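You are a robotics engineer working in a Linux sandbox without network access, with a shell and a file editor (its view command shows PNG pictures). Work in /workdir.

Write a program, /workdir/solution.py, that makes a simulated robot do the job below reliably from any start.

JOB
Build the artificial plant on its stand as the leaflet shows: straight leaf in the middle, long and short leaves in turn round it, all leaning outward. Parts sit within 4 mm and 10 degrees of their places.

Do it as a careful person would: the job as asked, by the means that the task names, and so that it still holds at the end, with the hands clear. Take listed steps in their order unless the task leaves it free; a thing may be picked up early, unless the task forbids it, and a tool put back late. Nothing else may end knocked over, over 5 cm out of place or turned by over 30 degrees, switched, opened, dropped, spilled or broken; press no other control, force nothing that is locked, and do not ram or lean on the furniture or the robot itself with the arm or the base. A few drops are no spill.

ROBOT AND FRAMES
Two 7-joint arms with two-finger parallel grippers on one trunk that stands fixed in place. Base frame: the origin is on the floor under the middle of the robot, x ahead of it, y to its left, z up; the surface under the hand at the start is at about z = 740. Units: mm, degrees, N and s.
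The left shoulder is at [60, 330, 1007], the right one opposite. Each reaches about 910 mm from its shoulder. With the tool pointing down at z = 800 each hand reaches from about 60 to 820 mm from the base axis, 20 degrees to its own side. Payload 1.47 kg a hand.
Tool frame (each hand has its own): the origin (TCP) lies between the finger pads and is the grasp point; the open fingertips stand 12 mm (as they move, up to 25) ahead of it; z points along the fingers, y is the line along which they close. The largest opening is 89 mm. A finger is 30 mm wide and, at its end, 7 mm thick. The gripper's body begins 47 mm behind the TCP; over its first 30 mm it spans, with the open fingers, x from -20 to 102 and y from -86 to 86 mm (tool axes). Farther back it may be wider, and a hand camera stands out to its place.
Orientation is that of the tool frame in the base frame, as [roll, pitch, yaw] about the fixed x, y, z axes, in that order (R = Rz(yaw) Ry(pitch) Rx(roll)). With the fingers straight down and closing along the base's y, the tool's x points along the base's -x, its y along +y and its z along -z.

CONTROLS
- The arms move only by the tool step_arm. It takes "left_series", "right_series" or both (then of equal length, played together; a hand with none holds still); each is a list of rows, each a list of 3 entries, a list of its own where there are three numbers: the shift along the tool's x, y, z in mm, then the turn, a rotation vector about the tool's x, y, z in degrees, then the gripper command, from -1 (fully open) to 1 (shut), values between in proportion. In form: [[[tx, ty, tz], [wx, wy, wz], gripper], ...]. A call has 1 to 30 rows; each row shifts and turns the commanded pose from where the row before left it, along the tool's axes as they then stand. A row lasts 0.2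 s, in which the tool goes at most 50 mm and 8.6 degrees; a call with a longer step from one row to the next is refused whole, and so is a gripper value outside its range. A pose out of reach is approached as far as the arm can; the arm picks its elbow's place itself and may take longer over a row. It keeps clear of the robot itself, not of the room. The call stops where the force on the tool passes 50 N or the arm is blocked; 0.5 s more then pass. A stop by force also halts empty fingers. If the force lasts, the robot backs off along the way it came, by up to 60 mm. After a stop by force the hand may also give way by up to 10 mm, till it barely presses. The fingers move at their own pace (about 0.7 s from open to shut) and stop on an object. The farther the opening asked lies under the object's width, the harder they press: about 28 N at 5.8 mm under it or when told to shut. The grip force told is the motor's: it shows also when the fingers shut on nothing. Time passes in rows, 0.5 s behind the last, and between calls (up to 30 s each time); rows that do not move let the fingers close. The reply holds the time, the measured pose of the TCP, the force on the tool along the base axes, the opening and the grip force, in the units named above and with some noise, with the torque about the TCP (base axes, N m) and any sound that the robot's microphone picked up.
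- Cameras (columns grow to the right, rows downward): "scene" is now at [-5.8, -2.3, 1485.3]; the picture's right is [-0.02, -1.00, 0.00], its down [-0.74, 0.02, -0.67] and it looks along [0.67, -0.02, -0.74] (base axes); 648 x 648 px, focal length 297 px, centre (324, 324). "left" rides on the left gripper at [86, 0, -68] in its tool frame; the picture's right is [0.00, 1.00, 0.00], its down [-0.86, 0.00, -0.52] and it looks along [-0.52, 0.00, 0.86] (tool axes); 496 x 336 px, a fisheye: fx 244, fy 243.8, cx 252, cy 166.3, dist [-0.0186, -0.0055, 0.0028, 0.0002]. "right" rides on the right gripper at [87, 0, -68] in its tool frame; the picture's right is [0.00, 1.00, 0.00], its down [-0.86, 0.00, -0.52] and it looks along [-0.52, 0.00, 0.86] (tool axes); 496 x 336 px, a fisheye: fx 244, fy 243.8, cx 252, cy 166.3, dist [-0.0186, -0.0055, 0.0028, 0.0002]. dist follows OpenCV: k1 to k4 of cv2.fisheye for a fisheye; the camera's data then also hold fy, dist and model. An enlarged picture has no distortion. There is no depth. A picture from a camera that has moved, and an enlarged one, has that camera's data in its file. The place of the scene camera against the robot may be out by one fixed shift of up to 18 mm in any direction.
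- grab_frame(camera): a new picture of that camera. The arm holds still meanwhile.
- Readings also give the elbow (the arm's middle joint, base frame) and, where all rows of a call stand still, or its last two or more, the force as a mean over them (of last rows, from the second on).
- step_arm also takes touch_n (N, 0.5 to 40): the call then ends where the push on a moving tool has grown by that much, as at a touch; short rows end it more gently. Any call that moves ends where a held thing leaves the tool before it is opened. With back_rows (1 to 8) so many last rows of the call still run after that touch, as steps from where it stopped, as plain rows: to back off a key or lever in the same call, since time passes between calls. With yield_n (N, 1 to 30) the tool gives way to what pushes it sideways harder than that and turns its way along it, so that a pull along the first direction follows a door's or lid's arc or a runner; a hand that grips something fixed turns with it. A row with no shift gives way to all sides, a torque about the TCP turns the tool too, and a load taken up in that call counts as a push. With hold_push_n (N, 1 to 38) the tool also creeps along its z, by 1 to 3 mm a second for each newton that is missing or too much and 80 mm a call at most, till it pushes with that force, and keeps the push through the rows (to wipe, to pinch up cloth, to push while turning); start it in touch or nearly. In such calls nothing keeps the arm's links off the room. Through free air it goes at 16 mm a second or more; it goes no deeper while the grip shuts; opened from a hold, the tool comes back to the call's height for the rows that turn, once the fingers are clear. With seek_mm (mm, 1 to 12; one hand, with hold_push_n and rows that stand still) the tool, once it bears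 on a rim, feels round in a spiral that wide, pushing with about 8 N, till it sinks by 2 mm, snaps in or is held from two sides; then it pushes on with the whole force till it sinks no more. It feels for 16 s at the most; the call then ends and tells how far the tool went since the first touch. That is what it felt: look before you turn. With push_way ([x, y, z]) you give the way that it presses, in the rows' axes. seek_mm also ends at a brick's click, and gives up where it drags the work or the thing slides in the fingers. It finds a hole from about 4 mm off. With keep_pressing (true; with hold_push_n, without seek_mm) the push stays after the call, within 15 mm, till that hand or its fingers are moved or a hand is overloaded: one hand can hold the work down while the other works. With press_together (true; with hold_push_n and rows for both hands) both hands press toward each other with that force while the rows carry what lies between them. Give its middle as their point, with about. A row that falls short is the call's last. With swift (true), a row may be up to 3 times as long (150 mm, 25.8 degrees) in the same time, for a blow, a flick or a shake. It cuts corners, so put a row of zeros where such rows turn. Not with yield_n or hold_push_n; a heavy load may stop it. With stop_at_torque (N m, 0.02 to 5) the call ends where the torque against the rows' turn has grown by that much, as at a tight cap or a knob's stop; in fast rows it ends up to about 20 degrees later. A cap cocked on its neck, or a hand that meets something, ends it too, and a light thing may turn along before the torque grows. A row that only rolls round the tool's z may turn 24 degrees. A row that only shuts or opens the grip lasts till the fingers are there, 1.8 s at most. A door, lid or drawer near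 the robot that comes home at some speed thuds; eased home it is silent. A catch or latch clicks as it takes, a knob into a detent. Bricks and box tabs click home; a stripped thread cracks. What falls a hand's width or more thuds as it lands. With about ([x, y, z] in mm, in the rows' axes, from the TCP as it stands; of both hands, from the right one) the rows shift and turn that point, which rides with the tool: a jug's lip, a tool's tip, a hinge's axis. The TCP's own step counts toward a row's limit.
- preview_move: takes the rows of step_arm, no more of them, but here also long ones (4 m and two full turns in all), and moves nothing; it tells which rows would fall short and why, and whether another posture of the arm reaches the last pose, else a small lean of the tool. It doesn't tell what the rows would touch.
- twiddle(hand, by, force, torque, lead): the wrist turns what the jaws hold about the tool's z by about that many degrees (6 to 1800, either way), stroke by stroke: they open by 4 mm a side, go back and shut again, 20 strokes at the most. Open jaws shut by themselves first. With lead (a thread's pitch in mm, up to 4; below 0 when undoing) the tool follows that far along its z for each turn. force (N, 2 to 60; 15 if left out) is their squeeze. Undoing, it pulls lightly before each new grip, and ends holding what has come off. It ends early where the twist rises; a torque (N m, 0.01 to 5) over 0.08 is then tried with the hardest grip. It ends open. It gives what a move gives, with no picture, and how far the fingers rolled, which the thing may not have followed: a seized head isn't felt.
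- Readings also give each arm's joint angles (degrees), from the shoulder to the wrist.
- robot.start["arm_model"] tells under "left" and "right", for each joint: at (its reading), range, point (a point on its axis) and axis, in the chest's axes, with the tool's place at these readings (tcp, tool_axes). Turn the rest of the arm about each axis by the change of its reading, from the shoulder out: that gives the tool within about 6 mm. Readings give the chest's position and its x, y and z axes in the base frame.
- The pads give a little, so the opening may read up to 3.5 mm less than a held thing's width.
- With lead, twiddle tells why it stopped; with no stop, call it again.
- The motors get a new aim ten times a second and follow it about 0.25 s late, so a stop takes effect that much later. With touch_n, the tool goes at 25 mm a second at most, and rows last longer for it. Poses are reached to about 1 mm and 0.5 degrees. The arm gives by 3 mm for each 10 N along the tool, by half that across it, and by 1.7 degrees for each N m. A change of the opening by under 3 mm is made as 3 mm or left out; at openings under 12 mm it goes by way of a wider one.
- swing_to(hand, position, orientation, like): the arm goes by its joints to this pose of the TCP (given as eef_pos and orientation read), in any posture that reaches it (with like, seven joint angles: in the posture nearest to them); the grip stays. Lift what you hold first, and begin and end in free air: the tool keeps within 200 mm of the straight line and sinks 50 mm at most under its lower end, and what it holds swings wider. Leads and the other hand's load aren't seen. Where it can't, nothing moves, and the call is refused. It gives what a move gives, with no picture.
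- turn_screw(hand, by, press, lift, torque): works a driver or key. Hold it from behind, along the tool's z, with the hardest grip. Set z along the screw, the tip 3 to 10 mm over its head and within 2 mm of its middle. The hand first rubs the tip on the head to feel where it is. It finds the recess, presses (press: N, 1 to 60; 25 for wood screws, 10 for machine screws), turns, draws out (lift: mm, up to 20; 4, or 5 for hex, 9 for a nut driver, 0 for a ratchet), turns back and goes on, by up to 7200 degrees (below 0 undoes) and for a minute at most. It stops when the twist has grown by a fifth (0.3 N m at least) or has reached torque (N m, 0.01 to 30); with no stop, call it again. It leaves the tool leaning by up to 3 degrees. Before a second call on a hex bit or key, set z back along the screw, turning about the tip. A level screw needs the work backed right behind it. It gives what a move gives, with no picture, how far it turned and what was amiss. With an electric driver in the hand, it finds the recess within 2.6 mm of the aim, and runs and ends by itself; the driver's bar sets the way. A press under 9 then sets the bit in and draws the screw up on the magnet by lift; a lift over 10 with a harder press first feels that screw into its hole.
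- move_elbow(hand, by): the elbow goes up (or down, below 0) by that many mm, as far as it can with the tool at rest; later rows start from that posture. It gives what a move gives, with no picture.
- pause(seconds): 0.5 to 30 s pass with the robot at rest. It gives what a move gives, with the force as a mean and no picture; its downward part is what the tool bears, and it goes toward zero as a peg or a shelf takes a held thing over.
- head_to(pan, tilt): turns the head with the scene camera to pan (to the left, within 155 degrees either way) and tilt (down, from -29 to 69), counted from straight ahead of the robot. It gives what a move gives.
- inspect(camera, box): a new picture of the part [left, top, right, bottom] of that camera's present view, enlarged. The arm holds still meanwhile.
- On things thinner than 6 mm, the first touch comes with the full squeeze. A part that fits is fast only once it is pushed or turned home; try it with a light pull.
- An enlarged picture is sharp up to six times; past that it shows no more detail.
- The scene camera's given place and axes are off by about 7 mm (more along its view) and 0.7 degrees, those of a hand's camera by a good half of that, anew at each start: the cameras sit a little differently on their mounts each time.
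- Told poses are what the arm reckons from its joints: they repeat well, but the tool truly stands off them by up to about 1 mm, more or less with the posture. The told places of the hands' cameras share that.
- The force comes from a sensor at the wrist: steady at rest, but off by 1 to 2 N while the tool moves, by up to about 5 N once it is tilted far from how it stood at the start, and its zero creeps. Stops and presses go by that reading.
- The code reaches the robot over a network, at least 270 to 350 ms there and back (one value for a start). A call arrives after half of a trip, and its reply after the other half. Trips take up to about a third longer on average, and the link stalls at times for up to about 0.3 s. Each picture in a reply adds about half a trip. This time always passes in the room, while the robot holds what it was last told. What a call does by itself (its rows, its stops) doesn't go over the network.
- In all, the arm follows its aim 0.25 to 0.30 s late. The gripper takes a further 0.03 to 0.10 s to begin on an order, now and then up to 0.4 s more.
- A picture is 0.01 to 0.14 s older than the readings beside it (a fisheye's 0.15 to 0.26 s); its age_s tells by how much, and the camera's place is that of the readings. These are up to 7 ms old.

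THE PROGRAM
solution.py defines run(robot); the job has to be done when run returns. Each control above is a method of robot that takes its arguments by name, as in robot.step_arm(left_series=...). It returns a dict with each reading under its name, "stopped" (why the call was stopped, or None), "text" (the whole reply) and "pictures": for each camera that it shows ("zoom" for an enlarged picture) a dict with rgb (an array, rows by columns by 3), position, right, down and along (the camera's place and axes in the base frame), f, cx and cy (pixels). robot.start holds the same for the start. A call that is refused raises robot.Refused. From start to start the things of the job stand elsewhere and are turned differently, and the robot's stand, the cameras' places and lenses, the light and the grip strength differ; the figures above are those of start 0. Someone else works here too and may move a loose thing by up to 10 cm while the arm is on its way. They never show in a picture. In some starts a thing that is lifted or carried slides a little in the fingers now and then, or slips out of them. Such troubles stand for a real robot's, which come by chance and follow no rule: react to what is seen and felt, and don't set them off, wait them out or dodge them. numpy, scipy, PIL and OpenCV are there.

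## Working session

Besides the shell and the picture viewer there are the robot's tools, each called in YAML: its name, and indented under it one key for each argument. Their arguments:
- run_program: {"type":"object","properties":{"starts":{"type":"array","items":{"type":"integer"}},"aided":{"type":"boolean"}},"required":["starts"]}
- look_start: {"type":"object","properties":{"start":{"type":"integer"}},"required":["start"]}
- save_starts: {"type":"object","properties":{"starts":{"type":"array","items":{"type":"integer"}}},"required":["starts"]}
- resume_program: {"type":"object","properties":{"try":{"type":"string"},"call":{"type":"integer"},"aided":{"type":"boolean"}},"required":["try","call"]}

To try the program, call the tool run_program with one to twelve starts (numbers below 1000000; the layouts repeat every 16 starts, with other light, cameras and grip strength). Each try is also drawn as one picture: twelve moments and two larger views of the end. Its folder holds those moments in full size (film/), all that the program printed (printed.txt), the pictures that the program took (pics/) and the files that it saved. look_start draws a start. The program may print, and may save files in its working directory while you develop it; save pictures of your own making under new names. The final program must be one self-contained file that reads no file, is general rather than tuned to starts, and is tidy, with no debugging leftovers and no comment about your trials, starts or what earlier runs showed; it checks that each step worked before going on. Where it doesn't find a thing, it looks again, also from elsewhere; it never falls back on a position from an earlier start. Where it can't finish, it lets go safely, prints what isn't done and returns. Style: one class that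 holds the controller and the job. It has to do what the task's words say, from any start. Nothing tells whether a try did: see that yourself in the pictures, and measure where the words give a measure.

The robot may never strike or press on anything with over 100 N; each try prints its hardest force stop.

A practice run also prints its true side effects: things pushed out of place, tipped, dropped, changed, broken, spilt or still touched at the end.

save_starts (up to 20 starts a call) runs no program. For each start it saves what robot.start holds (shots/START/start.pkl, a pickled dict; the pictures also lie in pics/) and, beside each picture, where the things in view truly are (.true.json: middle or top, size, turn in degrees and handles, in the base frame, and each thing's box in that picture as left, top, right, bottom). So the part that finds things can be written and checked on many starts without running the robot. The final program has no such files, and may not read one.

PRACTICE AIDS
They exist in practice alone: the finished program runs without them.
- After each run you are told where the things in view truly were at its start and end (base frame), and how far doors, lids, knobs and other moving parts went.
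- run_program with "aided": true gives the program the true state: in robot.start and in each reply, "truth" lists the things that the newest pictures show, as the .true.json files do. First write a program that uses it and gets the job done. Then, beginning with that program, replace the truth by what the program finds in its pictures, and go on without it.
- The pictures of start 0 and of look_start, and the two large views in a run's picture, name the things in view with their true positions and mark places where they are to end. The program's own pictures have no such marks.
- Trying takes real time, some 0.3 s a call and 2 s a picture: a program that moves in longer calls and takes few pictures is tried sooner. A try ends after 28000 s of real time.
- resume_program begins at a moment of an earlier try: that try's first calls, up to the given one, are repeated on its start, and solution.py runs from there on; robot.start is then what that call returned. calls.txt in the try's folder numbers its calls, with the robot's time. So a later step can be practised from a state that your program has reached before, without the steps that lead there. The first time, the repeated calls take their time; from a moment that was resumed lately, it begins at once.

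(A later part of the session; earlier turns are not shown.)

```bash
cd /workdir; cat dev/p0_geo.py dev/p1_shapes.py
```

```text
"""Builds the artificial plant: stand, pot, weight, pebble disc, then seven leaves.

Lengths are in mm and angles in radians; a pose is a 4 x 4 matrix in the base frame.
"""
from types import SimpleNamespace

import cv2
import numpy as np
from scipy import ndimage
from scipy.interpolate import CubicSpline
from scipy.optimize import least_squares
from scipy.sparse.csgraph import dijkstra
from scipy.spatial import cKDTree
from scipy.spatial.distance import cdist
from scipy.spatial.transform import Rotation

X, Y, Z = np.eye(3)
PLANE = np.array([1, 1j, 0])
DEG = np.pi / 180
TABLE = 740.0
SIDE = {"left": 1.0, "right": -1.0}
OTHER = {"left": "right", "right": "left"}


class Trouble(Exception):
    """A step did not work out."""


def nearer_hand(point):
    return "left" if point[1] > 0 else "right"


def unit(v):
    v = np.asarray(v, float)
    return v / np.maximum(np.linalg.norm(v, axis=-1, keepdims=True), 1e-12)


def pose(place=(0, 0, 0), turn=(0, 0, 0)):
    """A pose from a place and a rotation vector or matrix."""
    T = np.eye(4)
    T[:3, :3] = turn if np.ndim(turn) == 2 else cv2.Rodrigues(np.array(turn, float))[0]
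    T[:3, 3] = place
    return T


def facing(place, z, x):
    """A pose whose z axis is z and whose x axis is as near to x as it can be."""
    z = unit(z)
    y = unit(np.cross(z, x))
    return pose(place, np.column_stack([np.cross(y, z), y, z]))


def inverse(T):
    return pose(-T[:3, :3].T @ T[:3, 3], T[:3, :3].T)


def apply(T, points):
    return np.asarray(points) @ T[:3, :3].T + T[:3, 3]


def carried(poses, balls):
    """Balls, each as middle and radius, as they lie at each of these poses."""
    middles = balls[:, :3] @ poses[..., :3, :3].swapaxes(-1, -2) + poses[..., None, :3, 3]
    return as_balls(middles, balls[:, 3])


def as_balls(middles, radius):
    return np.concatenate([middles, (np.zeros(np.shape(middles)[:-1]) + radius)[..., None]], -1)


def underside(balls):
    return (balls[..., 2] - balls[..., 3]).min(-1)


def shifted(T, by):
    return pose(by) @ T


def moved(T, frame, change):
    """A pose after a shift along a frame's axes and a turn about them."""
    return frame @ pose(change[:3], change[3:]) @ inverse(frame) @ T


def turn_of(T):
    return Rotation.from_matrix(T[..., :3, :3]).as_rotvec()


def apart(A, B):
    """The distance and the angle between two poses."""
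    return np.linalg.norm(A[:3, 3] - B[:3, 3]), np.linalg.norm(turn_of(inverse(A) @ B))


def close(A, B, distance, degrees):
    return bool(np.all(np.less(apart(A, B), [distance, degrees * DEG])))


def between(A, B, shares):
    turn = turn_of(inverse(A) @ B)
    return np.array([shifted(A, k * (B - A)[:3, 3]) @ pose(turn=k * turn) for k in shares])


def heading(angle):
    return np.array([np.cos(angle), np.sin(angle), 0.0])


def level(numbers):
    """Level vectors from complex numbers."""
    return np.stack([numbers.real, numbers.imag, 0 * numbers.real], -1)


def yaw_of(T):
    return np.arctan2(T[1, 0], T[0, 0])


def grid(*axes):
    return np.stack(np.meshgrid(*axes, indexing="ij"), -1).reshape(-1, len(axes)).astype(float)


def circle(radius, height, count=24):
    a = np.arange(count) * 2 * np.pi / count
    return np.column_stack([radius * np.cos(a), radius * np.sin(a), np.full(count, float(height))])


def loft(rings):
    """The convex edges of the solid through these rings, each as middle and two face normals."""
    rings = np.asarray(rings, float)
    ahead = np.roll(rings, -1, 1)
    sides = unit(np.cross(ahead[1:] - rings[:-1], rings[1:] - ahead[:-1]))
    caps = unit(np.cross(rings, ahead).sum(1))[:, None] + np.zeros_like(rings)
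    faces = np.concatenate([-caps[:1], sides, caps[-1:]])
    edges = np.concatenate([
        np.concatenate([(rings[1:] + rings[:-1]) / 2, np.roll(sides, 1, 1), sides, rings[1:] - rings[:-1]], -1),
        np.concatenate([(rings + ahead) / 2, faces[1:], faces[:-1], ahead - rings], -1)]).reshape(-1, 4, 3)
    return edges[(np.cross(edges[:, 1], edges[:, 2]) * unit(edges[:, 3])).sum(1) > 1e-3, :3]


def painted(points, outward):
    """Edges of a patch of colour on a level face, in the form that loft gives."""
    return np.stack([points, 0.02 * outward + Z, 0.02 * outward - Z], 1)


def placed(T, edges):
    edges = edges @ T[:3, :3].T
    edges[:, 0] += T[:3, 3]
    return edges


BLADES = {"short": (114.8, 15.0, 17.4, 20.8), "long": (159.8, 16.3, 15.0, 14.2), "straight": (184.7, 15.8, 0.0, 0.0)}
WIDTHS = CubicSpline([0, 0.1, 0.2, 0.35, 0.5, 0.65, 0.8, 0.9, 1], [0.465, 0.635, 0.787, 0.946, 1, 0.937, 0.728, 0.485, 0.02])
PEG = 23.0
SLOT_RADIUS = 40.0
SOCKET_HEIGHT = 17.0
DISC_HEIGHT = 25.0
RACK_HEIGHT = 28.0
SITE_RADIUS = 100.0
STEPS = ["stand", "pot", "weight", "disc"] + 3 * ["short"] + 3 * ["long"] + ["straight"]
# What a part rests on, how high above that thing's origin, and from how much higher it is lowered.
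SEATS = {"pot": ("stand", 41, 45), "weight": ("pot", 5.5, 110), "disc": ("pot", 87, 50)}
# From how high above its place a leaf comes down between the others.
ENTRY = {"short": 60, "long": 135, "straight": 175}


def midrib(kind, share):
    """The pose on a blade's middle line at this share of its length, z toward the tip."""
    top, _, lean, curl = BLADES[kind]
    return facing([0, lean * share + curl * share ** 2, 12 + (top - 12) * share], [0, lean + 2 * curl * share, top - 12], X)


def oblong(half_x, half_y, height, count=3):
    along, ones = np.linspace(-1, 1, count, endpoint=False), np.ones(count)
    return np.column_stack([half_x * np.r_[ones, -along, -ones, along], half_y * np.r_[along, ones, -along, -ones],
                            np.full(4 * count, float(height))])


def lathe(radii, heights, levels, count=24):
    return [circle(np.interp(h, heights, radii), h, count) for h in np.linspace(heights[0], heights[-1], levels)]


def wire(start, end, levels):
    return [apply(facing(start, end - start, Y + 0.01), ring)
            for ring in lathe([2.8, 2.8], [0, np.linalg.norm(end - start)], levels, 8)]


def shape(colour, solids, extra=()):
    """What the cameras look for (edges in a colour) and what the arms keep clear of (a cloud of points)."""
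    return SimpleNamespace(colour=colour, edges=np.concatenate([loft(rings) for rings in solids]), green=np.zeros((0, 3)),
                           cloud=np.vstack([np.reshape(rings, (-1, 3)) for rings in [*solids, *extra]]))


def leaf_shape(kind):
    """A leaf with its origin where the peg meets the collar, z along the peg and y the way it leans."""
    if kind == "straight":
        peg = [circle(2.4, -22.7, 12)] + lathe([3.9, 3.9], [-21.2, 0], 7, 12)
    else:
        peg = [oblong(5.6, 2.0, height) for height in np.linspace(-PEG, 0, 8)]
    across = np.array([1, 0.5, 0, -0.5, -1, -1, -0.5, 0, 0.5, 1])
    blade = []
    for share in np.linspace(0, 1, 33):
        half = BLADES[kind][1] * WIDTHS(share)
        section = np.column_stack([half * across, np.repeat([0.45, -0.45], 5) - 0.16 * half * across ** 2, 0 * across])
        blade.append(apply(midrib(kind, share), section))
    body = shape("green", [peg, lathe([7.45, 7.45, 4.5], [0, 14, 22], 9, 16), blade])
    body.green = np.vstack([body.cloud, *[(section[:4] + section[1:5]) / 2 for section in blade]])
    body.foot = SimpleNamespace(colour="green", edges=body.edges[body.edges[:, 0, 2] < 12])
    return body


def stand_shape():
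    """The stand with its origin on the table and x toward a leg."""
    hub, wires = 36.5 * Z, []
    for way in map(heading, np.arange(3) * 120 * DEG):
        wires += [wire(hub + 52 * way, end, 10) for end in (hub, 63.5 * way + 67 * Z, 78.6 * way + 3 * Z)]
    ring = circle(52, 36.5, 18)
    return shape("dark", wires + [wire(a, b, 4) for a, b in zip(ring, np.roll(ring, 1, 0))])


def disc_shape():
    """The disc with its origin in its top face and x toward a slot; it is known by the slots' frames."""
    socket = lathe([10.2, 10.2], [0, SOCKET_HEIGHT], 6, 24)
    body = shape("green", [lathe([58, 58], [-DISC_HEIGHT, 0], 4, 48), socket], [circle(radius, 0, radius) for radius in (20, 30, 40, 50)])
    along = np.linspace(-0.7, 0.7, 5)[:, None]
    frame = np.concatenate([painted(SLOT_RADIUS * X + out * far + along * side, np.tile(out, (5, 1)))
                            for out, far, side in ((X, 5.95, 9.45 * Y), (-X, 5.95, 9.45 * Y),
                                                   (Y, 9.45, 5.95 * X), (-Y, 9.45, 5.95 * X))])
    body.edges = np.concatenate([placed(pose(turn=k * 60 * DEG * Z), frame) for k in range(6)])
    body.green = np.vstack([body.edges[:, 0], *lathe([9, 9], [0, SOCKET_HEIGHT], 6, 16)])
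    body.mouths = SimpleNamespace(colour="green", edges=np.concatenate([body.edges, loft(socket)]))
    return body


def board(across, up):
    """A point of the leaflet's sloping board, from the middle of its lower edge."""
    return np.multiply.outer(across, Y) + np.multiply.outer(up, [0.5, 0, 0.866])


def leaflet_shape():
    across, up, depth = grid(np.linspace(-210, 210, 43), np.linspace(0, 306, 31), np.linspace(0, 1, 14)).T
    points = board(across, up) + np.outer(depth * (193 - up * 0.6), X)
    return SimpleNamespace(cloud=points[(depth == 0) | (abs(across) == 210)])


def rack_shape(length, width):
    """A wooden rack; its cloud stands a little proud of it."""
    body = shape("wood", [[oblong(length / 2, width / 2, height, 16) for height in (0, 14, RACK_HEIGHT)]])
    points = grid(*[np.linspace(-side / 2 - 1.5, side / 2 + 1.5, int(side / 4)) for side in (length, width)], np.linspace(4, RACK_HEIGHT, 5))
    body.cloud = points[(abs(points) == points.max(0)).any(1)]
    return body


SHAPES = {
    "leaflet": leaflet_shape(),
    "stand": stand_shape(),
    "pot": shape("red", [lathe([50.2, 54, 57.6, 62.3, 64.5, 65.8], [0, 20, 40, 60, 78, 97.6], 13, 48)]),
    "weight": shape("grey", [lathe([45, 45], [0, 22], 4, 48), lathe([10, 10], [22, 52], 7, 16)],
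                    [circle(radius, 22, radius) for radius in (20, 28, 36)]),
    "disc": disc_shape(),
    **{kind: leaf_shape(kind) for kind in BLADES},
}

# What marks a thing from above: a height, and rings (colour, inner and outer radius, weight) at that height.
TARGETS = {
    "disc": (DISC_HEIGHT, [("dark", 0, 56, 1), ("dark", 64, 80, -1), ("green", 33, 47, 2), ("red", 0, 56, -1)]),
    "pot": (97, [("red", 0, 62, 1), ("red", 72, 90, -1)]),
    "weight": (50, [("dark", 0, 8, 1), ("dark", 18, 40, -1), ("green", 0, 25, -2), ("red", 0, 40, -1)]),
    "stand": (36.5, [("dark", 49, 55, 1), ("dark", 36, 44, -0.5), ("dark", 60, 68, -0.5)]),
}
SYMMETRY = {"disc": 60 * DEG, "stand": 120 * DEG}
# Patches of colour in the leaflet's drawings: colour, place across and up the board.
PRINT = [("red", 83, 202), ("red", -20, 51), ("green", -20, 95), ("green", -141, 104), ("green", -113, 85),
         ("green", -111, 51), ("green", -171, 51), ("green", -141, 35), ("green", 170, 93), ("green", 80, 90)]
CELL = 3.0
CELLS = grid(np.arange(200, 1060, CELL), np.arange(-690, 690, CELL), [TABLE]).reshape(-1, 460, 3).astype(np.float32)
# How readily a fit shifts and turns a thing: on the table, anywhere, or with its blade between the pads (in the tool's axes).
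FLAT = np.array([10, 10, 0, 0, 0, 0.2])
FREE = np.array([10, 10, 10, 0.2, 0.2, 0.2])
PINCHED = np.array([5, 0.7, 5, 0.03, 0.15, 0.003])
STANDING = np.array([0.15, 0.15, 2, 0.05, 0.05, 0.01])
# Ways for a camera to look.
STEEP = [heading(angle) / 2 - Z for angle in range(6)]
OBLIQUE = [heading(angle) - 0.7 * Z for angle in range(6)]

# Where the cameras go for the survey (x, y to the own side, z, slant forward), and the parts of their view that are used.
STATIONS = [(380, 420, 1230, 0), (660, 420, 1200, 0), (660, 130, 1200, 0), (380, 130, 1230, 0), (510, 290, 1280, 0.45)]
TILES = [(90, 10, 262, 220), (242, 10, 414, 220)]

OPEN = 89.0
CAMERA = pose([86.5, 0, -68], np.column_stack([Y, unit([-0.855, 0, -0.52]), unit([-0.52, 0, 0.855])]))
# Behind the fingers, as balls: the wrist, the camera on its bracket, the box opposite to it and the plug.
HAND = [[0, 0, -175, 48], [0, 0, -205, 50], [0, 0, -240, 52], [86, 0, -68, 28], [82, 0, -92, 26], [55, 0, -125, 22],
        [-42, 0, -103, 30], [0, 52, -172, 17]]
MAST = as_balls(grid([-30], [0], np.arange(760, 1560, 50)), 50)


def fingertip(opening):
    """How far the fingertips stand ahead of the TCP."""
    return np.sqrt(55 ** 2 - (opening / 2 - 10) ** 2) - 29.8


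def gripper(opening):
    """The hand as balls in the tool frame."""
    pad, tip = opening / 2, fingertip(opening)
    finger = [[x, pad + y, tip, 0] for x in (-15, 15) for y in (0, 7)]
    for back, radius, count in ((3.5, 3.5, 5), (10, 5, 4), (19, 7, 3), (30, 9, 3), (44, 14, 1)):
        finger += [[x, pad + radius, tip - back, radius] for x in np.linspace(radius - 15, 15 - radius, count)]
    finger += [[0, pad + 18, tip - 61, 17], [0, pad / 2 + 38, tip / 2 - 76, 22], [0, 20, -74, 25], [0, 21, -108, 39], [0, 18, -145, 40]]
    return np.vstack([finger, np.multiply(finger, [1, -1, 1, 1]), HAND])


def collar_grasps():
    """Tool poses on a leaf that take it by the collar.

    With each come its cost, the height up to which the pads reach, and whether they could twist the blade.
    """
    tip, heights, grasps = fingertip(15), np.arange(-80, 80), []
    for lean, bite, end in grid(np.arange(-70, 71, 10) * DEG, [4.5, 6.4, 9, 13], [12, 20, 28, 36]):
        T = facing((tip * np.cos(lean) + 15 * abs(np.sin(lean)) - bite) * Y, [0, -np.cos(lean), -np.sin(lean)], Z)
        x, _, z = apply(inverse(T), np.outer(heights, Z)).T
        within_pad = np.min([15 - abs(x), tip - z, z + 37 - tip], 0)
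        shift = end - heights[within_pad > 0].max()
        depth = within_pad[abs(heights + shift - 7) < 7].max()
        if depth > 1.5:
            for roll, flip in grid(np.arange(24) * ROLL_STEP, [0, np.pi]):
                blade_in_the_way = max((11 + 0.38 * end) * abs(np.cos(roll)) - 15.6, 0)
                cost = 0.9 * abs(lean) + abs(9 - bite) / 8 + max(5 - depth, 0) / 2 + (end - 12) / 8
                cost += 0.5 * abs(np.sin(roll)) + blade_in_the_way / 3
                twists = end > 12 and abs(np.sin(2 * roll)) > 0.6
                grasps.append((pose(turn=roll * Z) @ shifted(T, shift * Z) @ pose(turn=flip * Z), cost, end, twists))
    return [np.array(column) for column in zip(*grasps)]


def blade_grasps(kind):
    """Tool poses on a leaf that take its blade by the faces, from the tip."""
    pad = midrib(kind, 1 - 34 / (BLADES[kind][0] - 12)) @ pose(-0.9 * Y, np.pi * Y)
    return np.array([pad @ pose(turn=flip * Z) @ pose(-6.5 * Z) for flip in (0, np.pi)])


def leaf_seats(kind):
    """The poses on the disc that are meant for leaves of this kind."""
    return np.array([pose(SOCKET_HEIGHT * Z if kind == "straight" else SLOT_RADIUS * heading(angle), (angle - 90 * DEG) * Z)
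                     for angle in np.arange(60 * (kind == "short"), 360, 120) * DEG])


def upright_grasps(kind):
    """Tool poses on the stand (a spoke), the pot (its rim), the weight (its knob) or the disc (its socket), with costs."""
    touch, turns, leans = {"stand": (pose([28, 0, 36.5], np.pi * X) @ pose(-14 * Z), 3, [0, -15, 15, -30, 30]),
                           "pot": (pose([0, 63.2, 86], (np.pi - 4 * DEG) * X) @ pose(-8 * Z), 24, [0, -15, 15, -30, 30]),
                           "weight": (pose(51 * Z, np.pi * X), 24, [0, -15, 15, -30, 30]),
                           "disc": (pose(28 * Z, np.pi * X), 24, [0, -15, 15, -30, 30])}[kind]
    options = grid(np.arange(turns) * 2 * np.pi / turns, [0, np.pi], np.radians(leans))
    about = pose(fingertip(20) * Z)
    poses = [pose(2 * abs(np.sin(lean)) * 7.5 * Z, turn * Z) @ touch @ pose(turn=flip * Z) @ about @ pose(turn=lean * Y) @ inverse(about)
             for turn, flip, lean in options]
    return np.array(poses), 8 * abs(options[:, 2])


ROLL_STEP = 15 * DEG
COLLAR_GRASPS = collar_grasps()
# For each kind: the opening before the grip, and the least and the most that the jaws read when they hold it.
GRIPS = {"stand": (24, 1.5, 9), "pot": (24, 1, 9), "weight": (40, 16, 23), "disc": (38, 16, 25), **{kind: (29, 1, 29) for kind in BLADES}}
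```

```bash
cd /workdir; cat dev/p2_arm.py
```

```text
class Planter:
    """The controller of the two arms and their cameras, and the job."""

    def __init__(self, robot):
        self.robot = robot
        self.state = dict(robot.start)
        self.random = np.random.default_rng(0)
        self.arms = {hand: self.arm_model(hand) for hand in SIDE}
        self.aim = {hand: self.tool(hand) for hand in SIDE}
        self.opening = {hand: OPEN for hand in SIDE}
        self.mount = {hand: np.eye(4) for hand in SIDE}
        self.white = {hand: self.table_colour(self.state["pictures"][hand]["rgb"]) for hand in SIDE}
        self.rest = {hand: self.plan(hand, facing([330, 500 * side, 1150], -Z, X)[None, None])[0][0, 0] for hand, side in SIDE.items()}
        self.things, self.batches, self.ungripped = {}, [], []
        self.floor, self.inset, self.site = TABLE + 270, None, None
        self.caution, self.attempts = 0.0, 0

    # Kinematics

    def arm_model(self, hand):
        model, chest = self.state["arm_model"][hand], np.array(self.state["chest position"])
        axes = unit(model["axis"])
        return SimpleNamespace(at=np.radians(model["at"]), range=np.radians(model["range"]), axes=axes,
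                               points=model["point"] + chest, crosses=np.cross(np.eye(3), axes[:, None]),
                               tool=facing(model["tcp"] + chest, model["tool_axes"][2], model["tool_axes"][0]))

    def tool(self, hand):
        turn = Rotation.from_euler("xyz", self.state[hand + "_orientation"], degrees=True)
        return pose(self.state[hand + "_eef_pos"], turn.as_matrix())

    def joints(self, hand):
        return np.radians(self.state[hand + "_joint angles"])

    def links(self, hand, postures):
        """The tool's pose and each joint's point and axis, for each of these postures."""
        arm, T, points, axes = self.arms[hand], np.tile(np.eye(4), (len(postures), 1, 1)), [], []
        joint = T.copy()
        for point, axis, cross, angle in zip(arm.points, arm.axes, arm.crosses, (postures - arm.at).T[..., None, None]):
            points.append(T[:, :3, :3] @ point + T[:, :3, 3])
            axes.append(T[:, :3, :3] @ axis)
            joint[:, :3, :3] = np.eye(3) + np.sin(angle) * cross + (1 - np.cos(angle)) * (cross @ cross)
            joint[:, :3, 3] = point - joint[:, :3, :3] @ point
            T = T @ joint
        return T @ arm.tool, np.stack(points, 1), np.stack(axes, 1)

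    def solve(self, hand, goals, postures):
        """Elbow-up postures for these tool poses, from first guesses, and the strain of each (infinite: out of reach)."""
        q, miss, busy = np.array(postures), np.zeros(len(goals)), np.arange(len(goals))
        free = np.arange(7) != 2
        for _ in range(45):
            T, points, axes = self.links(hand, q[busy])
            error = np.hstack([(goals[busy] - T)[:, :3, 3] / 200, turn_of(goals[busy, :3, :3] @ T[:, :3, :3].swapaxes(1, 2))])
            J = np.concatenate([np.cross(axes, T[:, None, :3, 3] - points) / 200, axes], 2) * free[:, None]
            step = (J @ np.linalg.solve(J.swapaxes(1, 2) @ J + 0.002 * np.eye(6), error[..., None]))[..., 0]
            q[busy] += step * np.minimum(1, 0.4 / (abs(step).max(1, keepdims=True) + 1e-9))
            q[:, 3] = np.maximum(q[:, 3], 24 * DEG)
            miss[busy] = np.linalg.norm(error, axis=1) * 200
            busy = busy[miss[busy] > 0.2]
            if not len(busy):
                break
        q = (q + np.pi) % (2 * np.pi) - np.pi
        low, high = self.arms[hand].range.T
        low = np.maximum(low, np.radians([-120, -90, -180, 22, -150, 2, -180]))
        high = np.minimum(high, np.radians([120, 110, 180, 172, 150, 160, 180]))
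        margin = np.minimum(q - low, high - q)
        strain = 3 * np.exp(-abs(margin) / (15 * DEG)).sum(1) + 0.2 * abs(q[:, 4])
        return q, np.where((miss < 0.5) & (margin.min(1) > 4 * DEG), strain, np.inf)

    def plan(self, hand, tracks):
        """Postures along each track of tool poses, and each track's worst strain."""
        count = len(tracks)
        guesses = np.radians([[0, 0, 0, 100, roll, 70, 0] for roll in (0, 90, -90)]).repeat(count, 0)
        goals, arm = np.tile(tracks[:, 0], (3, 1, 1)), self.arms[hand]
        wrist = goals[:, :3, 3] - 247 * goals[:, :3, 2] - arm.points[0]
        guesses[:, 0] = np.arctan2(wrist[:, 1], wrist[:, 0]) * arm.axes[0, 2]
        q, strain = self.solve(hand, goals, guesses)
        best = strain.reshape(3, count).argmin(0) * count + np.arange(count)
        postures, strain = [q[best]], strain[best]
        for k in range(1, tracks.shape[1]):
            q, more = self.solve(hand, tracks[:, k], postures[-1])
            strain = np.where(abs(q - postures[-1]).max(1) < 70 * DEG, np.maximum(strain, more), np.inf)
            postures.append(q)
        return np.stack(postures, 1), strain

    # Clearance

    def cloud(self, name):
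        return apply(self.things[name].T, self.things[name].shape.cloud)

    def hand_balls(self, hand):
        """The hand and what it holds, in the tool frame."""
        loads = [as_balls(apply(thing.hold, thing.shape.cloud[::7]), 2) for thing in self.things.values() if thing.hand == hand]
        return np.vstack([gripper(self.opening[hand]), *loads])

    def arm_balls(self, hand, postures):
        _, points, axes = self.links(hand, postures)
        shoulder, upper, elbow, wrist = (points[:, k] for k in (1, 2, 3, 5))
        bend = wrist + axes[:, 4] * ((elbow - wrist) * axes[:, 4]).sum(1, keepdims=True)
        middles = [shoulder + 0.75 * (upper - shoulder), elbow]
        middles += [bend + k * (wrist - bend) for k in np.linspace(0.1, 1, 6)]
        middles += [wrist + 52 * axes[:, 5], wrist + 55 * axes[:, 5] + 60 * axes[:, 4]]
        return as_balls(np.stack(middles, 1), np.array([75, 110, 100, 88, 76, 68, 62, 62, 52, 45]))

    def body(self, hand, posture=None):
        """The whole arm as balls, in its present posture or in the one given."""
        postures = np.array([self.joints(hand) if posture is None else posture])
        tool = self.tool(hand) if posture is None else self.links(hand, postures)[0][0]
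        return np.vstack([carried(tool, gripper(self.opening[hand])), self.arm_balls(hand, postures)[0]])

    def room(self, hand, skip=(), other=None, table=True):
        """A function that gives each set of balls its least gap to the things, the table and the rest of the robot."""
        clouds = [self.cloud(name) for name, thing in self.things.items() if name not in skip and thing.hand != hand]
        tree = cKDTree(np.vstack(clouds + [np.zeros((1, 3))]))
        bases = [as_balls(arm.points[0] - grid([0], [0], [0, 100, 200]), 70) for arm in self.arms.values()]
        robot = np.vstack([self.body(OTHER[hand]) if other is None else other, MAST, *bases])

        def gap(balls):
            middles = balls[..., :3].reshape(-1, 3)
            near = np.minimum(tree.query(middles, distance_upper_bound=150)[0], (cdist(middles, robot[:, :3]) - robot[:, 3]).min(1))
            if table:
                near = np.minimum(near, middles[:, 2] - np.where(abs(middles[:, 1]) > 720, TABLE + 280, self.floor))
            return (near.reshape(balls.shape[:-1]) - balls[..., 3]).min(-1)
        return gap

    def posture_gap(self, hand, postures, gap):
        tools = self.links(hand, postures)[0]
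        return np.minimum(gap(carried(tools, self.hand_balls(hand))), gap(self.arm_balls(hand, postures)))

    # Motion

    def note(self, reply):
        self.state.update(reply)
        for thing in self.things.values():
            if thing.hand:
                thing.T = self.tool(thing.hand) @ thing.hold
        return reply["stopped"]

    def follow(self, hand, poses, stride=35.0, **options):
        """Leads the tool through these poses; tells whether it got to the last."""
        way = [self.aim[hand]]
        for goal in poses:
            distance, angle = apart(way[-1], goal)
            count = int(max(distance / stride, angle / (8 * DEG))) + 1
            way.extend(between(way[-1], goal, np.arange(1, count + 1) / count))
        steps = [inverse(now) @ then for now, then in zip(way, way[1:])]
        rows = [[step[:3, 3].tolist(), np.degrees(turn_of(step)).tolist(), 1 - 2 * self.opening[hand] / OPEN] for step in steps]
        for first in range(0, len(rows), 30):
            if self.note(self.robot.step_arm(**{hand + "_series": rows[first:first + 30]}, **options)):
                break
        tool = self.tool(hand)
        nearest = min(way, key=lambda T: apart(T, tool)[0]) if self.state["stopped"] else way[-1]
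        self.aim[hand] = between(nearest, tool, [0.3 if close(nearest, tool, 2.5, 1) else 1])[0]
        return not self.state["stopped"] and close(tool, way[-1], 5, 3)

    def move(self, hand, goal, stride=35.0, **options):
        return self.follow(hand, [goal], stride, **options)

    def jaws(self, hand, opening):
        """Sets the opening and tells the width reached."""
        self.opening[hand] = opening
        self.note(self.robot.step_arm(**{hand + "_series": [[[0, 0, 0], [0, 0, 0], 1 - 2 * opening / OPEN]]}))
        return self.state[hand + "_grip_width"]

    def route(self, hand, goal):
        """The corners of a way through joint space to this posture, with as much room as can be had."""
        start, gap = self.joints(hand), self.room(hand)
        upright = any(thing.hand == hand and thing.kind in TARGETS for thing in self.things.values())
        noise = (self.random.normal(size=(120, 7)) - [0, 0.8, 0, 0.3, 0, 0, 0]) * self.random.uniform(0.1, 1.2, (120, 1))
        noise *= np.radians([22, 18, 0, 18, 0, 0, 25] if upright else [22, 18, 0, 18, 15, 12, 25])
        noise[:, 5] -= noise[:, 1] + noise[:, 3]
        nodes = start + np.clip(self.random.uniform(-0.4, 1.4, (120, 1)), 0, 1) * (goal - start) + noise
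        low, high = np.radians([[-115, -85, -90, 35, -145, 12, -170], [115, 100, 90, 165, 145, 150, 170]])
        nodes = np.vstack([start, goal, np.clip(nodes, low, high)])
        gaps, checked = self.posture_gap(hand, nodes, gap), {}
        weights = np.array([1, 1, 0.5, 0.8, 0.5, 0.5, 0.3])
        for margin in (45, 20, 8):
            needs = np.minimum(margin, gaps - 3)
            usable = (gaps > margin) | (np.arange(len(nodes)) < 2)
            lengths = (cdist(nodes * weights, nodes * weights) + 0.15) * np.outer(usable, usable)
            for _ in range(60):
                way, before = [1], dijkstra(lengths, indices=0, return_predecessors=True)[1]
                while way[0] > 0:
                    way.insert(0, before[way[0]])
                if way[0] < 0:
                    break
                for a, b in zip(way, way[1:]):
                    if (a, b) not in checked:
                        checked[a, b] = self.posture_gap(hand, self.sweep(nodes[a], nodes[b], 1.2 * DEG), gap)
                    steps = np.arange(len(checked[a, b]))
                    if (checked[a, b] < np.minimum(margin, np.minimum(needs[a] + 2 * steps, needs[b] + 2 * steps[::-1]))).any():
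                        lengths[a] *= 1.15
                        lengths[:, b] *= 1.15
                        lengths[a, b] = 0
                        break
                else:
                    return nodes[way[1:]]
        return None

    @staticmethod
    def sweep(start, end, stride):
        return np.linspace(start, end, int(abs(end - start).max() / stride) + 2)

    def travel(self, hand, posture, goal=None):
        """Takes the arm round everything known to this posture, and the tool to its exact pose if one is given."""
        for _ in range(2):
            corners = self.route(hand, posture)
            if corners is None:
                continue
            for corner in corners:
                poses = self.links(hand, self.sweep(self.joints(hand), corner, 6 * DEG))[0][1:]
                if not self.follow(hand, poses) and self.state["stopped"]:
                    return False
                if abs(self.joints(hand) - corner).max() > 40 * DEG or apart(self.tool(hand), poses[-1])[0] > 10:
                    if not self.swing(hand, corner):
                        break
            else:
                return goal is None or self.move(hand, goal)
        return False

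    def swing(self, hand, posture):
        T = self.links(hand, posture[None])[0][0]
        angles = np.degrees([np.arctan2(T[2, 1], T[2, 2]), -np.arcsin(T[2, 0]), yaw_of(T)])
        try:
            self.note(self.robot.swing_to(hand=hand, position=T[:3, 3].tolist(), orientation=angles.tolist(),
                                          like=np.degrees(posture).tolist()))
        except self.robot.Refused:
            return False
        self.aim[hand] = self.tool(hand)
        return not self.state["stopped"]

    def reach(self, hand, goal):
        postures, strain = self.plan(hand, goal[None, None])
        return np.isfinite(strain[0]) and self.travel(hand, postures[0, 0])

    def park(self, hand):
        return close(self.tool(hand), self.links(hand, self.rest[hand][None])[0][0], 20, 10) or self.travel(hand, self.rest[hand])
```

```bash
cd /workdir; cat dev/p3_eye.py
```

```text
    # Pictures

    @staticmethod
    def table_colour(rgb):
        light = np.log(cv2.blur(rgb.astype(np.float32), (5, 5)) + 12).reshape(-1, 3)
        light = light[light.sum(1) > np.percentile(light.sum(1), 65)]
        return np.median(light - light.mean(1, keepdims=True), 0)

    def snap(self, hand, box, skip=()):
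        """An enlarged picture as maps of colours, with how near the robot and the things not skipped come in it."""
        shot = self.robot.inspect(camera=hand, box=[int(edge) for edge in box])["pictures"]["zoom"]
        light = np.log(cv2.GaussianBlur(shot["rgb"].astype(np.float32), (0, 0), 0.7) + 12) - self.white[hand]
        tint = light @ np.float32([-1.5, 2.5, -1])
        green, red = np.clip((tint - 0.1) / 0.45, 0, 1), np.clip(-tint / 0.3, 0, 1)
        warmth = light[..., 0] - light[..., 2]
        dark = -light.mean(2) / 0.6
        maps = {"green": green, "red": red, "dark": dark, "grey": dark - 2.5 * red,
                "wood": np.clip((warmth - 0.3) / 0.25, 0, 1) * (red < 0.5) * (green < 0.5)}
        told = facing(shot["position"], shot["along"], shot["right"])
        view = SimpleNamespace(hand=hand, told=told, camera=told @ self.mount[hand], maps=maps, focal=shot["f"],
                               centre=np.array([shot["cx"], shot["cy"]]) - 0.5, size=light.shape[:2])
        view.robot = np.vstack([self.body(OTHER[hand]), carried(self.tool(hand), gripper(self.state[hand + "_grip_width"])[:-len(HAND)])])
        return self.shade(view, skip)

    def shade(self, view, names):
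        """Notes in a view how near the robot and all but the named things come, and blots out the green of those things."""
        others = {name: thing for name, thing in self.things.items() if name not in names}
        solid = [as_balls(self.cloud(name), 2.5 if thing.kind in BLADES else 5) for name, thing in others.items()]
        green = [as_balls(apply(thing.T, thing.shape.green), 2.2) for thing in others.values() if thing.kind in (*BLADES, "disc")]
        view.depth = np.full(view.size, 1e4, np.float32)
        for balls, share in ((np.vstack([view.robot, *solid]), 1), (np.vstack([np.zeros((0, 4)), *green]), 0)):
            pixels, depths = self.project(view, balls[:, :3])
            radii = balls[:, 3] * view.focal / np.maximum(depths, 1)
            inside = (depths > 25) & (abs(pixels - view.size[0] / 2).max(1) < view.size[0] / 2 + radii)
            for k in sorted(np.flatnonzero(inside), key=lambda k: -depths[k]):
                cv2.circle(view.depth, (int(pixels[k, 0]), int(pixels[k, 1])), int(radii[k] + 1), float(share * depths[k]), -1)
        return view

    @staticmethod
    def project(view, points):
        back = inverse(view.camera).astype(points.dtype)
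        local = (points.reshape(-1, 3) @ back[:3, :3].T + back[:3, 3]).reshape(points.shape)
        return local[..., :2] * (view.focal / np.maximum(local[..., 2:], 1)) + view.centre.astype(points.dtype), local[..., 2]

    def sample(self, view, colour, points):
        """The colour's value at a table of points; not a number where they are hidden or outside the picture."""
        pixels, depths = self.project(view, points)
        pixels = pixels.astype(np.float32)
        values = cv2.remap(view.maps[colour], pixels, None, cv2.INTER_LINEAR, borderValue=np.nan)
        values[depths > cv2.remap(view.depth, pixels, None, cv2.INTER_NEAREST) + 12] = np.nan
        return values

    def blend(self, views, colour, points, least=1):
        """The colour's mean over the views that show each point, if there are enough of them."""
        values = np.array([self.sample(view, colour, points) for view in views])
        seen = np.isfinite(values).sum(0)
        return np.where(seen >= least, np.nansum(values, 0) / np.maximum(seen, 1), np.nan).astype(np.float32)

    def peek(self, hand, point, radius, skip=()):
        """A picture of a point's surroundings from where the hand is."""
        local = apply(inverse(self.tool(hand) @ CAMERA), point)
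        distance = np.linalg.norm(local)
        middle = np.array([252, 166]) + 242 * np.arccos(local[2] / distance) * unit(local[:2])
        half = max(244 * np.arctan(radius / distance), 30)
        middle = np.clip(middle, 30, [466, 306])
        return self.snap(hand, np.clip(np.r_[middle - half, middle + half], 0, [496, 336, 496, 336]), skip)

    def look(self, hand, point, radius, skip=(), ways=(-Z,), distance=270.0, earlier=(), roll=None):
        """Takes the hand's camera to where it sees the point well, nearly along one of the ways and not as earlier."""
        ways, count = unit(ways), 240
        rays = unit(ways[self.random.integers(len(ways), size=count)]
                    + self.random.normal(size=(count, 3)) * self.random.uniform(0, 0.6, (count, 1)))
        ranges = distance * self.random.uniform(1, 1.4, count)
        tools = np.array([facing(point - ray * far, ray, heading(self.random.uniform(0, 7)))
                          for ray, far in zip(rays, ranges)]) @ pose(turn=-10 * DEG * X) @ inverse(CAMERA)
        postures, cost = self.plan(hand, tools[:, None])
        postures = postures[:, 0]
        sight = self.room(hand, skip, table=False)(as_balls(point - rays[:, None] * np.arange(22, distance, 10)[:, None], 0))
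        cost += 0.3 * abs(postures - self.joints(hand)).max(1) * (roll is None) + ranges / distance
        cost += 3 * np.arccos(np.minimum((rays @ ways.T).max(1), 1)) + np.maximum(16 - sight, 0) / 4
        if roll is not None:
            cost += abs(postures[:, 6] - roll)
        for view in earlier:
            cost += 4 * np.exp((rays @ unit(point - view.camera[:3, 3]) - 1) / 0.1)
        cost[(self.posture_gap(hand, postures, self.room(hand)) < 22) | (rays[:, 2] > -0.35)] = np.inf
        for k in np.argsort(cost)[:4]:
            if np.isfinite(cost[k]) and self.travel(hand, postures[k]):
                return [self.peek(hand, point, radius, skip)]
        return []

    def look_round(self, point, radius, skip=(), ways=STEEP, count=2, distance=270.0, hand=None):
        """Pictures of a point's surroundings from several sides, by this hand or else by the nearer one."""
        views = []
        if hand is None:
            hand = nearer_hand(point)
            self.park(OTHER[hand])
        for _ in range(count):
            views += self.look(hand, point, radius, skip, ways, distance, views)
        return views

    def look_at_plant(self):
        return self.look_round(apply(self.things["disc"].T, 70 * Z), 140, list(self.things), OBLIQUE, 3, 300)

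    # Fitting shapes to pictures

    @staticmethod
    def outline(view, edges):
        """The points of a shape's outline in a view, and the outward direction at each."""
        rays = edges[:, 0] - view.camera[:3, 3]
        first, second = np.einsum("nij,nj->in", edges[:, 1:], rays)
        on = first * second < 0
        return edges[on, 0], unit(edges[on, 1] * abs(second[on, None]) + edges[on, 2] * abs(first[on, None]))

    def borders(self, view, colour, edges, span):
        """Where the colour ends near each outline point that shows: point, direction, offset, contrast, span searched."""
        points, ways = self.outline(view, edges)
        span = np.hypot(span, 3.5 * np.linalg.norm(edges[0, 0] - view.camera[:3, 3]) / view.focal)
        steps = np.linspace(-span, span, 17)
        values = self.sample(view, colour, points[:, None] + ways[:, None] * steps[:, None])
        shown = np.isfinite(values[:, 6:11]).all(1)
        falls = np.nan_to_num(values[shown, :-2] - values[shown, 2:])
        beside = abs(np.arange(15) - np.argmax(falls * (1 - 0.5 * (steps[1:-1] / span) ** 2), 1)[:, None])
        weights = np.maximum(falls, 0) ** 2 * (beside <= 2)
        offsets = weights @ steps[1:-1] / (weights.sum(1) + 1e-9)
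        contrast = np.clip((falls * (beside <= 3)).sum(1) / 1.6, 0, 1)
        return np.column_stack([points[shown], ways[shown], offsets, contrast, np.full(len(offsets), span)])

    def fit(self, shape, T, views, spans, slack, frame=None):
        """The pose near T at which the shape's outline lies on the pictures' borders, and how much of it does."""
        for span in spans:
            edges, axes = placed(T, shape.edges), pose(T[:3, 3]) if frame is None else frame
            found = np.vstack([self.borders(view, shape.colour, edges, span) for view in views])
            points, ways = apply(inverse(axes), found[:, :3]), found[:, 3:6] @ axes[:3, :3]
            offsets, contrast, searched = found[:, 6:].T
            J = np.hstack([ways, np.cross(points, ways)]) * slack / searched[:, None]
            offsets, change = offsets / searched, np.zeros(6)
            for _ in range(3):
                weights = contrast ** 2 / (1 + (5 * (offsets - J @ change)) ** 2)
                change = np.linalg.solve(J.T @ (J * weights[:, None]) + np.eye(6) / 4, J.T @ (weights * offsets))
            T = moved(T, axes, change * slack)
        return T, (contrast * np.exp(-(3 * offsets) ** 2)).sum() / (len(offsets) + 15)

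    def scan(self, kind, T, views, span):
        """The level shift and turn of an upright thing at which its outline has the most contrast."""
        shape, found = SHAPES[kind], []
        shifts = grid(*[np.arange(-span, span + 1, 2)] * 2, [0]).astype(np.float32)[:, None]
        for angle in np.arange(-0.5, 0.5, 1 / 20) * SYMMETRY[kind] if kind in SYMMETRY else [0]:
            turned, total = T @ pose(turn=angle * Z), 0
            for view in views:
                points, ways = (part[::len(part) // 100 + 1] for part in self.outline(view, placed(turned, shape.edges)))
                inner, outer = (self.sample(view, shape.colour, shifts + np.float32(points + ways * k)) for k in (-1.5, 1.5))
                total = total + np.nansum(np.minimum(inner - outer, 0.8), 1)
            found.append((total.max(), shifted(turned, shifts[total.argmax(), 0])))
        return max(found, key=lambda each: each[0])[1]

    def showing(self, views, point, most=5):
        """The views that show the point's surroundings, the nearest first."""
        probes = point + circle(25, 0, 6)[None]
        views = [view for view in views if np.isfinite(self.sample(view, "dark", probes)).mean() > 0.6]
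        return sorted(views, key=lambda view: np.linalg.norm(view.camera[:3, 3] - point))[:most]

    # Finding things

    def enter(self, name, kind, T, shape=None):
        self.things[name] = SimpleNamespace(kind=kind, shape=shape or SHAPES[kind], T=T, hand=None, hold=None, done=False)
        self.put(name, T)

    def find_table(self, views):
        """How far inside the table's edge each cell lies."""
        dark = self.blend(views, "dark", CELLS)
        bright = ndimage.binary_opening(dark < np.nanpercentile(dark, 40) + 1, iterations=2)
        labels = ndimage.label(bright & (self.blend(views, "green", CELLS) < 0.15))[0]
        top = labels == np.bincount(labels[labels > 0]).argmax()
        inside = cv2.fillConvexPoly(np.zeros(top.shape, np.uint8), cv2.convexHull(np.argwhere(top)[:, ::-1]), 1)
        self.inset = ndimage.distance_transform_edt(np.pad(inside, 1))[1:-1, 1:-1] * CELL

    def find_upright(self, kind, views, alone=False):
        """Looks all over the table for the stand, the pot, the weight or the disc; alone judges by single views."""
        height, rings = TARGETS[kind]
        radius, score, layers = np.hypot(*np.mgrid[-30:31, -30:31]) * CELL, 0, {}
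        for colour, inner, outer, weight in rings:
            if colour not in layers:
                layer = self.blend(views, colour, CELLS + np.float32(height * Z))
                layers[colour] = np.nan_to_num(layer, nan=np.nanmedian(layer))
            ring = np.float32((radius >= inner) & (radius <= outer))
            score = score + weight * cv2.filter2D(layers[colour], -1, ring / ring.sum())
        peaks = (score == ndimage.maximum_filter(score, 15)) & (self.inset > 25)
        found = [(None, 0)]
        guesses = [pose(cell + (kind == "disc") * DISC_HEIGHT * Z) for cell in CELLS[peaks][np.argsort(-score[peaks])[:12]]]
        if kind in SEATS and kind == self.remaining()[0]:
            guesses.append(self.seats(kind)[0])
        for T in guesses:
            near = self.showing(views, T[:3, 3] + (kind != "disc") * height * Z, 1 if alone else 4)
            if near:
                found.append(self.fit(SHAPES[kind], self.scan(kind, T, near, 14 if alone else 6), near, [3, 1, 1], FLAT))
        T, match = max(found, key=lambda each: each[1])
        self.log(kind, [round(f[1], 2) for f in found[1:]])
        if match > 0.25:
            self.enter(kind, kind, T)

    def find_leaflet(self, views):
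        places, found = CELLS[len(CELLS) // 2::2, ::2], []
        for angle in np.arange(-24, 25, 4) * DEG:
            T = pose(turn=angle * Z)
            score = sum(cv2.blur(np.nan_to_num(self.blend(views, colour, places + np.float32(apply(T, board(across, up))))), (2, 2))
                        for colour, across, up in PRINT)
            found.append((score.max(), shifted(T, places.reshape(-1, 3)[score.argmax()])))
        match, T = max(found, key=lambda each: each[0])
        self.log("leaflet", match)
        if match > 0.35 * len(PRINT):
            self.enter("leaflet", "leaflet", T)

    def find_racks(self, views):
        wood = ndimage.binary_opening(self.blend(views, "wood", CELLS + np.float32(RACK_HEIGHT * Z)) > 0.6, iterations=2)
        labels, count = ndimage.label(ndimage.binary_closing(wood, np.ones((13, 13))) & (self.inset > 0))
        for label in range(1, count + 1):
            if (labels == label).sum() * CELL ** 2 > 3000:
                middle, size, angle = cv2.minAreaRect(CELLS[labels == label][:, :2].copy())
                rack = rack_shape(max(175 if max(size) < 200 else 230, max(size) - 8), max(60, min(size) - 8))
                T = pose([*middle, TABLE], (angle + 90 * (size[0] < size[1])) * DEG * Z)
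                T, match = self.fit(rack, T, views, [5, 3, 2, 2], FLAT)
                self.log("rack", np.round(size), T[:3, 3], yaw_of(T) / DEG, match)
                self.enter(f"rack {label}", "rack", T, rack)

    def green_space(self, views):
        """The points of space that are green in nearly every view that shows them."""
        cells, points = CELLS[self.inset > 0], []
        for height in np.arange(4, 215, 4):
            layer = (cells + np.float32(height * Z))[:len(cells) // 100 * 100].reshape(-1, 100, 3)
            points.append(layer[self.blend(views, "green", layer, 2) > 0.68])
        points = self.random.permutation(np.vstack(points).astype(float))[:30000]
        for name, thing in self.things.items():
            if thing.kind == "disc" or thing.kind == "leaflet" or thing.done:
                points = points[cKDTree(self.cloud(name)).query(points)[0] > (6 if thing.kind == "disc" else 16)]
        return points

    def streak(self, points):
        """Which of the points lie along the best straight run of them, low ones counting most."""
        worth = np.exp((TABLE - points[:, 2]) / 40) + 0.1
        ends = points[self.random.choice(len(points), (2, 4000), p=worth / worth.sum())]
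        ends = ends[:, abs(np.linalg.norm(ends[1] - ends[0], axis=1) - 90) < 60][:, :250]
        best = np.linalg.norm(points - points[0], axis=1) < 20
        for start, end in zip(*ends):
            relative = points - (start + end) / 2
            along = relative @ unit(end - start)
            near = ((relative ** 2).sum(1) - along ** 2 < 14 ** 2) & (abs(along) < 130)
            if worth @ near > worth @ best:
                runs = ndimage.label(np.histogram(along[near], 26, (-130, 130))[0])[0]
                run = runs[np.clip((along + 130) // 10, 0, 25).astype(int)]
                near &= run == np.bincount(run[near]).argmax()
                best = near if worth @ near > worth @ best else best
        return best

    def best_fit(self, guesses, views, slack=FREE, frame=None):
        """The kind, pose and match of the guess that fits best."""
        fits = [(kind, T, 0) for kind, T in guesses]
        for spans, keep in (([12, 8, 5], 10), ([5, 4, 3, 2], 3), ([2, 1.5, 1.5, 1.5], 1)):
            fits = [(kind, *self.fit(SHAPES[kind], T, views, spans, slack, frame)) for kind, T, _ in fits]
            fits = [(kind, T, match - max(TABLE - 3 - apply(T, SHAPES[kind].cloud)[:, 2].min(), 0) / 40) for kind, T, match in fits]
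            fits = sorted(fits, key=lambda each: -each[2])[:keep]
        return fits[0]

    def fit_near(self, kind, T, views, slack, frame):
        """The pose and match of a part, fitted from T and from poses scattered round it."""
        guesses = [(kind, moved(T, frame, change)) for change in self.random.normal(size=(12, 6)) * slack / 2.5]
        T, match = self.fit(SHAPES[kind], T, views, [4, 3, 2, 1.5, 1.5], slack, frame)
        _, other, rival = self.best_fit(guesses, views, slack, frame)
        return (other, rival) if rival > 1.1 * match else (T, match)

    @staticmethod
    def leaf_guesses(middle, axis, shifts):
        """Leaves of all kinds along an axis through this middle, both ways round and in several turns about it."""
        for kind in BLADES:
            chord = facing(midrib(kind, 0.42)[:3, 3], midrib(kind, 1)[:3, 3] + PEG * Z, X)
            for way, roll, shift in grid([1, -1], np.arange(0, 360, 60) * DEG, shifts):
                yield kind, facing(middle, way * axis, np.cross(axis, Z + 0.2 * X)) @ pose(shift * Z, roll * Z) @ inverse(chord)

    def enter_leaf(self, kind, T, views):
        """Notes a leaf, and gives a function that rids points of those that it accounts for in these views."""
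        name = next(name for name in (f"{kind} leaf {k}" for k in (1, 2, 3)) if name not in self.things)
        self.enter(name, kind, T)
        rays = [(view.camera[:3, 3], cKDTree(unit(self.cloud(name) - view.camera[:3, 3]))) for view in views]
        return lambda points: points[np.mean([tree.query(unit(points - eye))[0] < 0.012 for eye, tree in rays], 0) < 0.45]

    def find_planted(self, views):
        """Tries the free places of the plant for the leaves that are missing."""
        for kind in BLADES:
            if views and kind in self.missing():
                views = [self.shade(view, ()) for view in views]
                fits = [self.fit_near(kind, seat, views, STANDING, seat) for seat in self.seats(kind)]
                T, match = max(fits, key=lambda each: each[1])
                self.log("planted", kind, [(m, (inverse(S) @ F)[2, 3], apart(S, F)[1] / DEG) for S, (F, m) in zip(self.seats(kind), fits)])
                if match > 0.25:
                    self.enter_leaf(kind, T, views)

    def find_leaves(self, views, earlier):
        """Explains the green in the views by leaves: the plain ones first, then others by closer looks, then the rest."""
        points = self.green_space([self.shade(view, ()) for view in views])
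        for least, looks, shifts in ((0.54, 0, 1), (0.54, 2, 3), (0.45, 0, 3), (0.33, 0, 3)):
            untried = points
            for _ in range(6 if looks else 12):
                if len(untried) < 30 or not set(BLADES) & set(self.missing()):
                    break
                run = self.streak(untried)
                middle = untried[run].mean(0)
                axis = np.linalg.svd(untried[run] - middle, full_matrices=False)[2][0]
                if looks and run.sum() > 60:
                    views = views + self.look_round(middle, 130, (), STEEP, looks, 330)
                near = self.showing([self.shade(view, ()) for view in self.showing(views, middle, 6)], middle, 5)
                guesses = [*self.leaf_guesses(middle, axis, [0, -35, 35][:shifts]),
                           *[(leaf.kind, leaf.T) for leaf in earlier if np.linalg.norm(apply(leaf.T, 60 * Z) - middle) < 80]]
                kind, T, match = self.best_fit(guesses, near) if near else (None, None, 0)
                self.log("leaf", least, looks, len(untried), run.sum(), middle.round(), axis.round(2), len(near), kind, round(match, 2))
                if match > least and kind in self.missing():
                    points, untried = map(self.enter_leaf(kind, T, near), (points, untried))
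                else:
                    untried = untried[~run]

    def named(self, kind):
        return [name for name, thing in self.things.items() if thing.kind == kind]

    # Calibration of the hands' cameras

    def disc_marks(self, view, T):
        """Where the six slots of a disc near T show in a view, or None."""
        T = self.fit(SHAPES["disc"], self.scan("disc", T, [view], 16), [view], [3, 2], FLAT)[0]
        T, match = self.fit(SHAPES["disc"], T, [view], [2, 1, 0.5, 0.5], FREE / 3)
        return self.project(view, apply(T, circle(SLOT_RADIUS, 0, 6)))[0] if match > 0.35 else None

    def adjust(self, batches):
        """The cameras' places on their mounts, and the disc's in each batch of views, that agree best; and the misfit."""
        def errors(x):
            mounts, rows = {hand: pose(x[k:k + 3], x[k + 3:k + 6]) for hand, k in zip(SIDE, (0, 6))}, []
            for (T, views), change in zip(batches, x[12:].reshape(-1, 6)):
                slots = apply(T @ pose(change[:3], change[3:]), circle(SLOT_RADIUS, 0, 6))
                for view in views:
                    view.camera = view.told @ mounts[view.hand]
                    pixels, depths = self.project(view, slots)
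                    error = (pixels - view.marks) * depths[:, None] / view.focal
                    rows += [error.mean(0) / 0.6, (error - error.mean(0)).ravel() / 0.15]
            return np.concatenate(rows + [x / scale])
        scale = np.concatenate([[4, 4, 4, 0.01, 0.01, 0.01]] * 2 + [[50, 50, 2, 0.02, 0.02, 1]] * len(batches))
        x = least_squares(errors, 0 * scale, x_scale=scale).x
        last = errors(x)[:-len(x)].reshape(-1, 14)[-len(batches[-1][1]):]
        mounts = {hand: pose(x[k:k + 3], x[k + 3:k + 6]) for hand, k in zip(SIDE, (0, 6))}
        return mounts, batches[-1][0] @ pose(x[-6:-3], x[-3:]), 0.6 * np.sqrt(np.mean(last[:, :2] ** 2))
```

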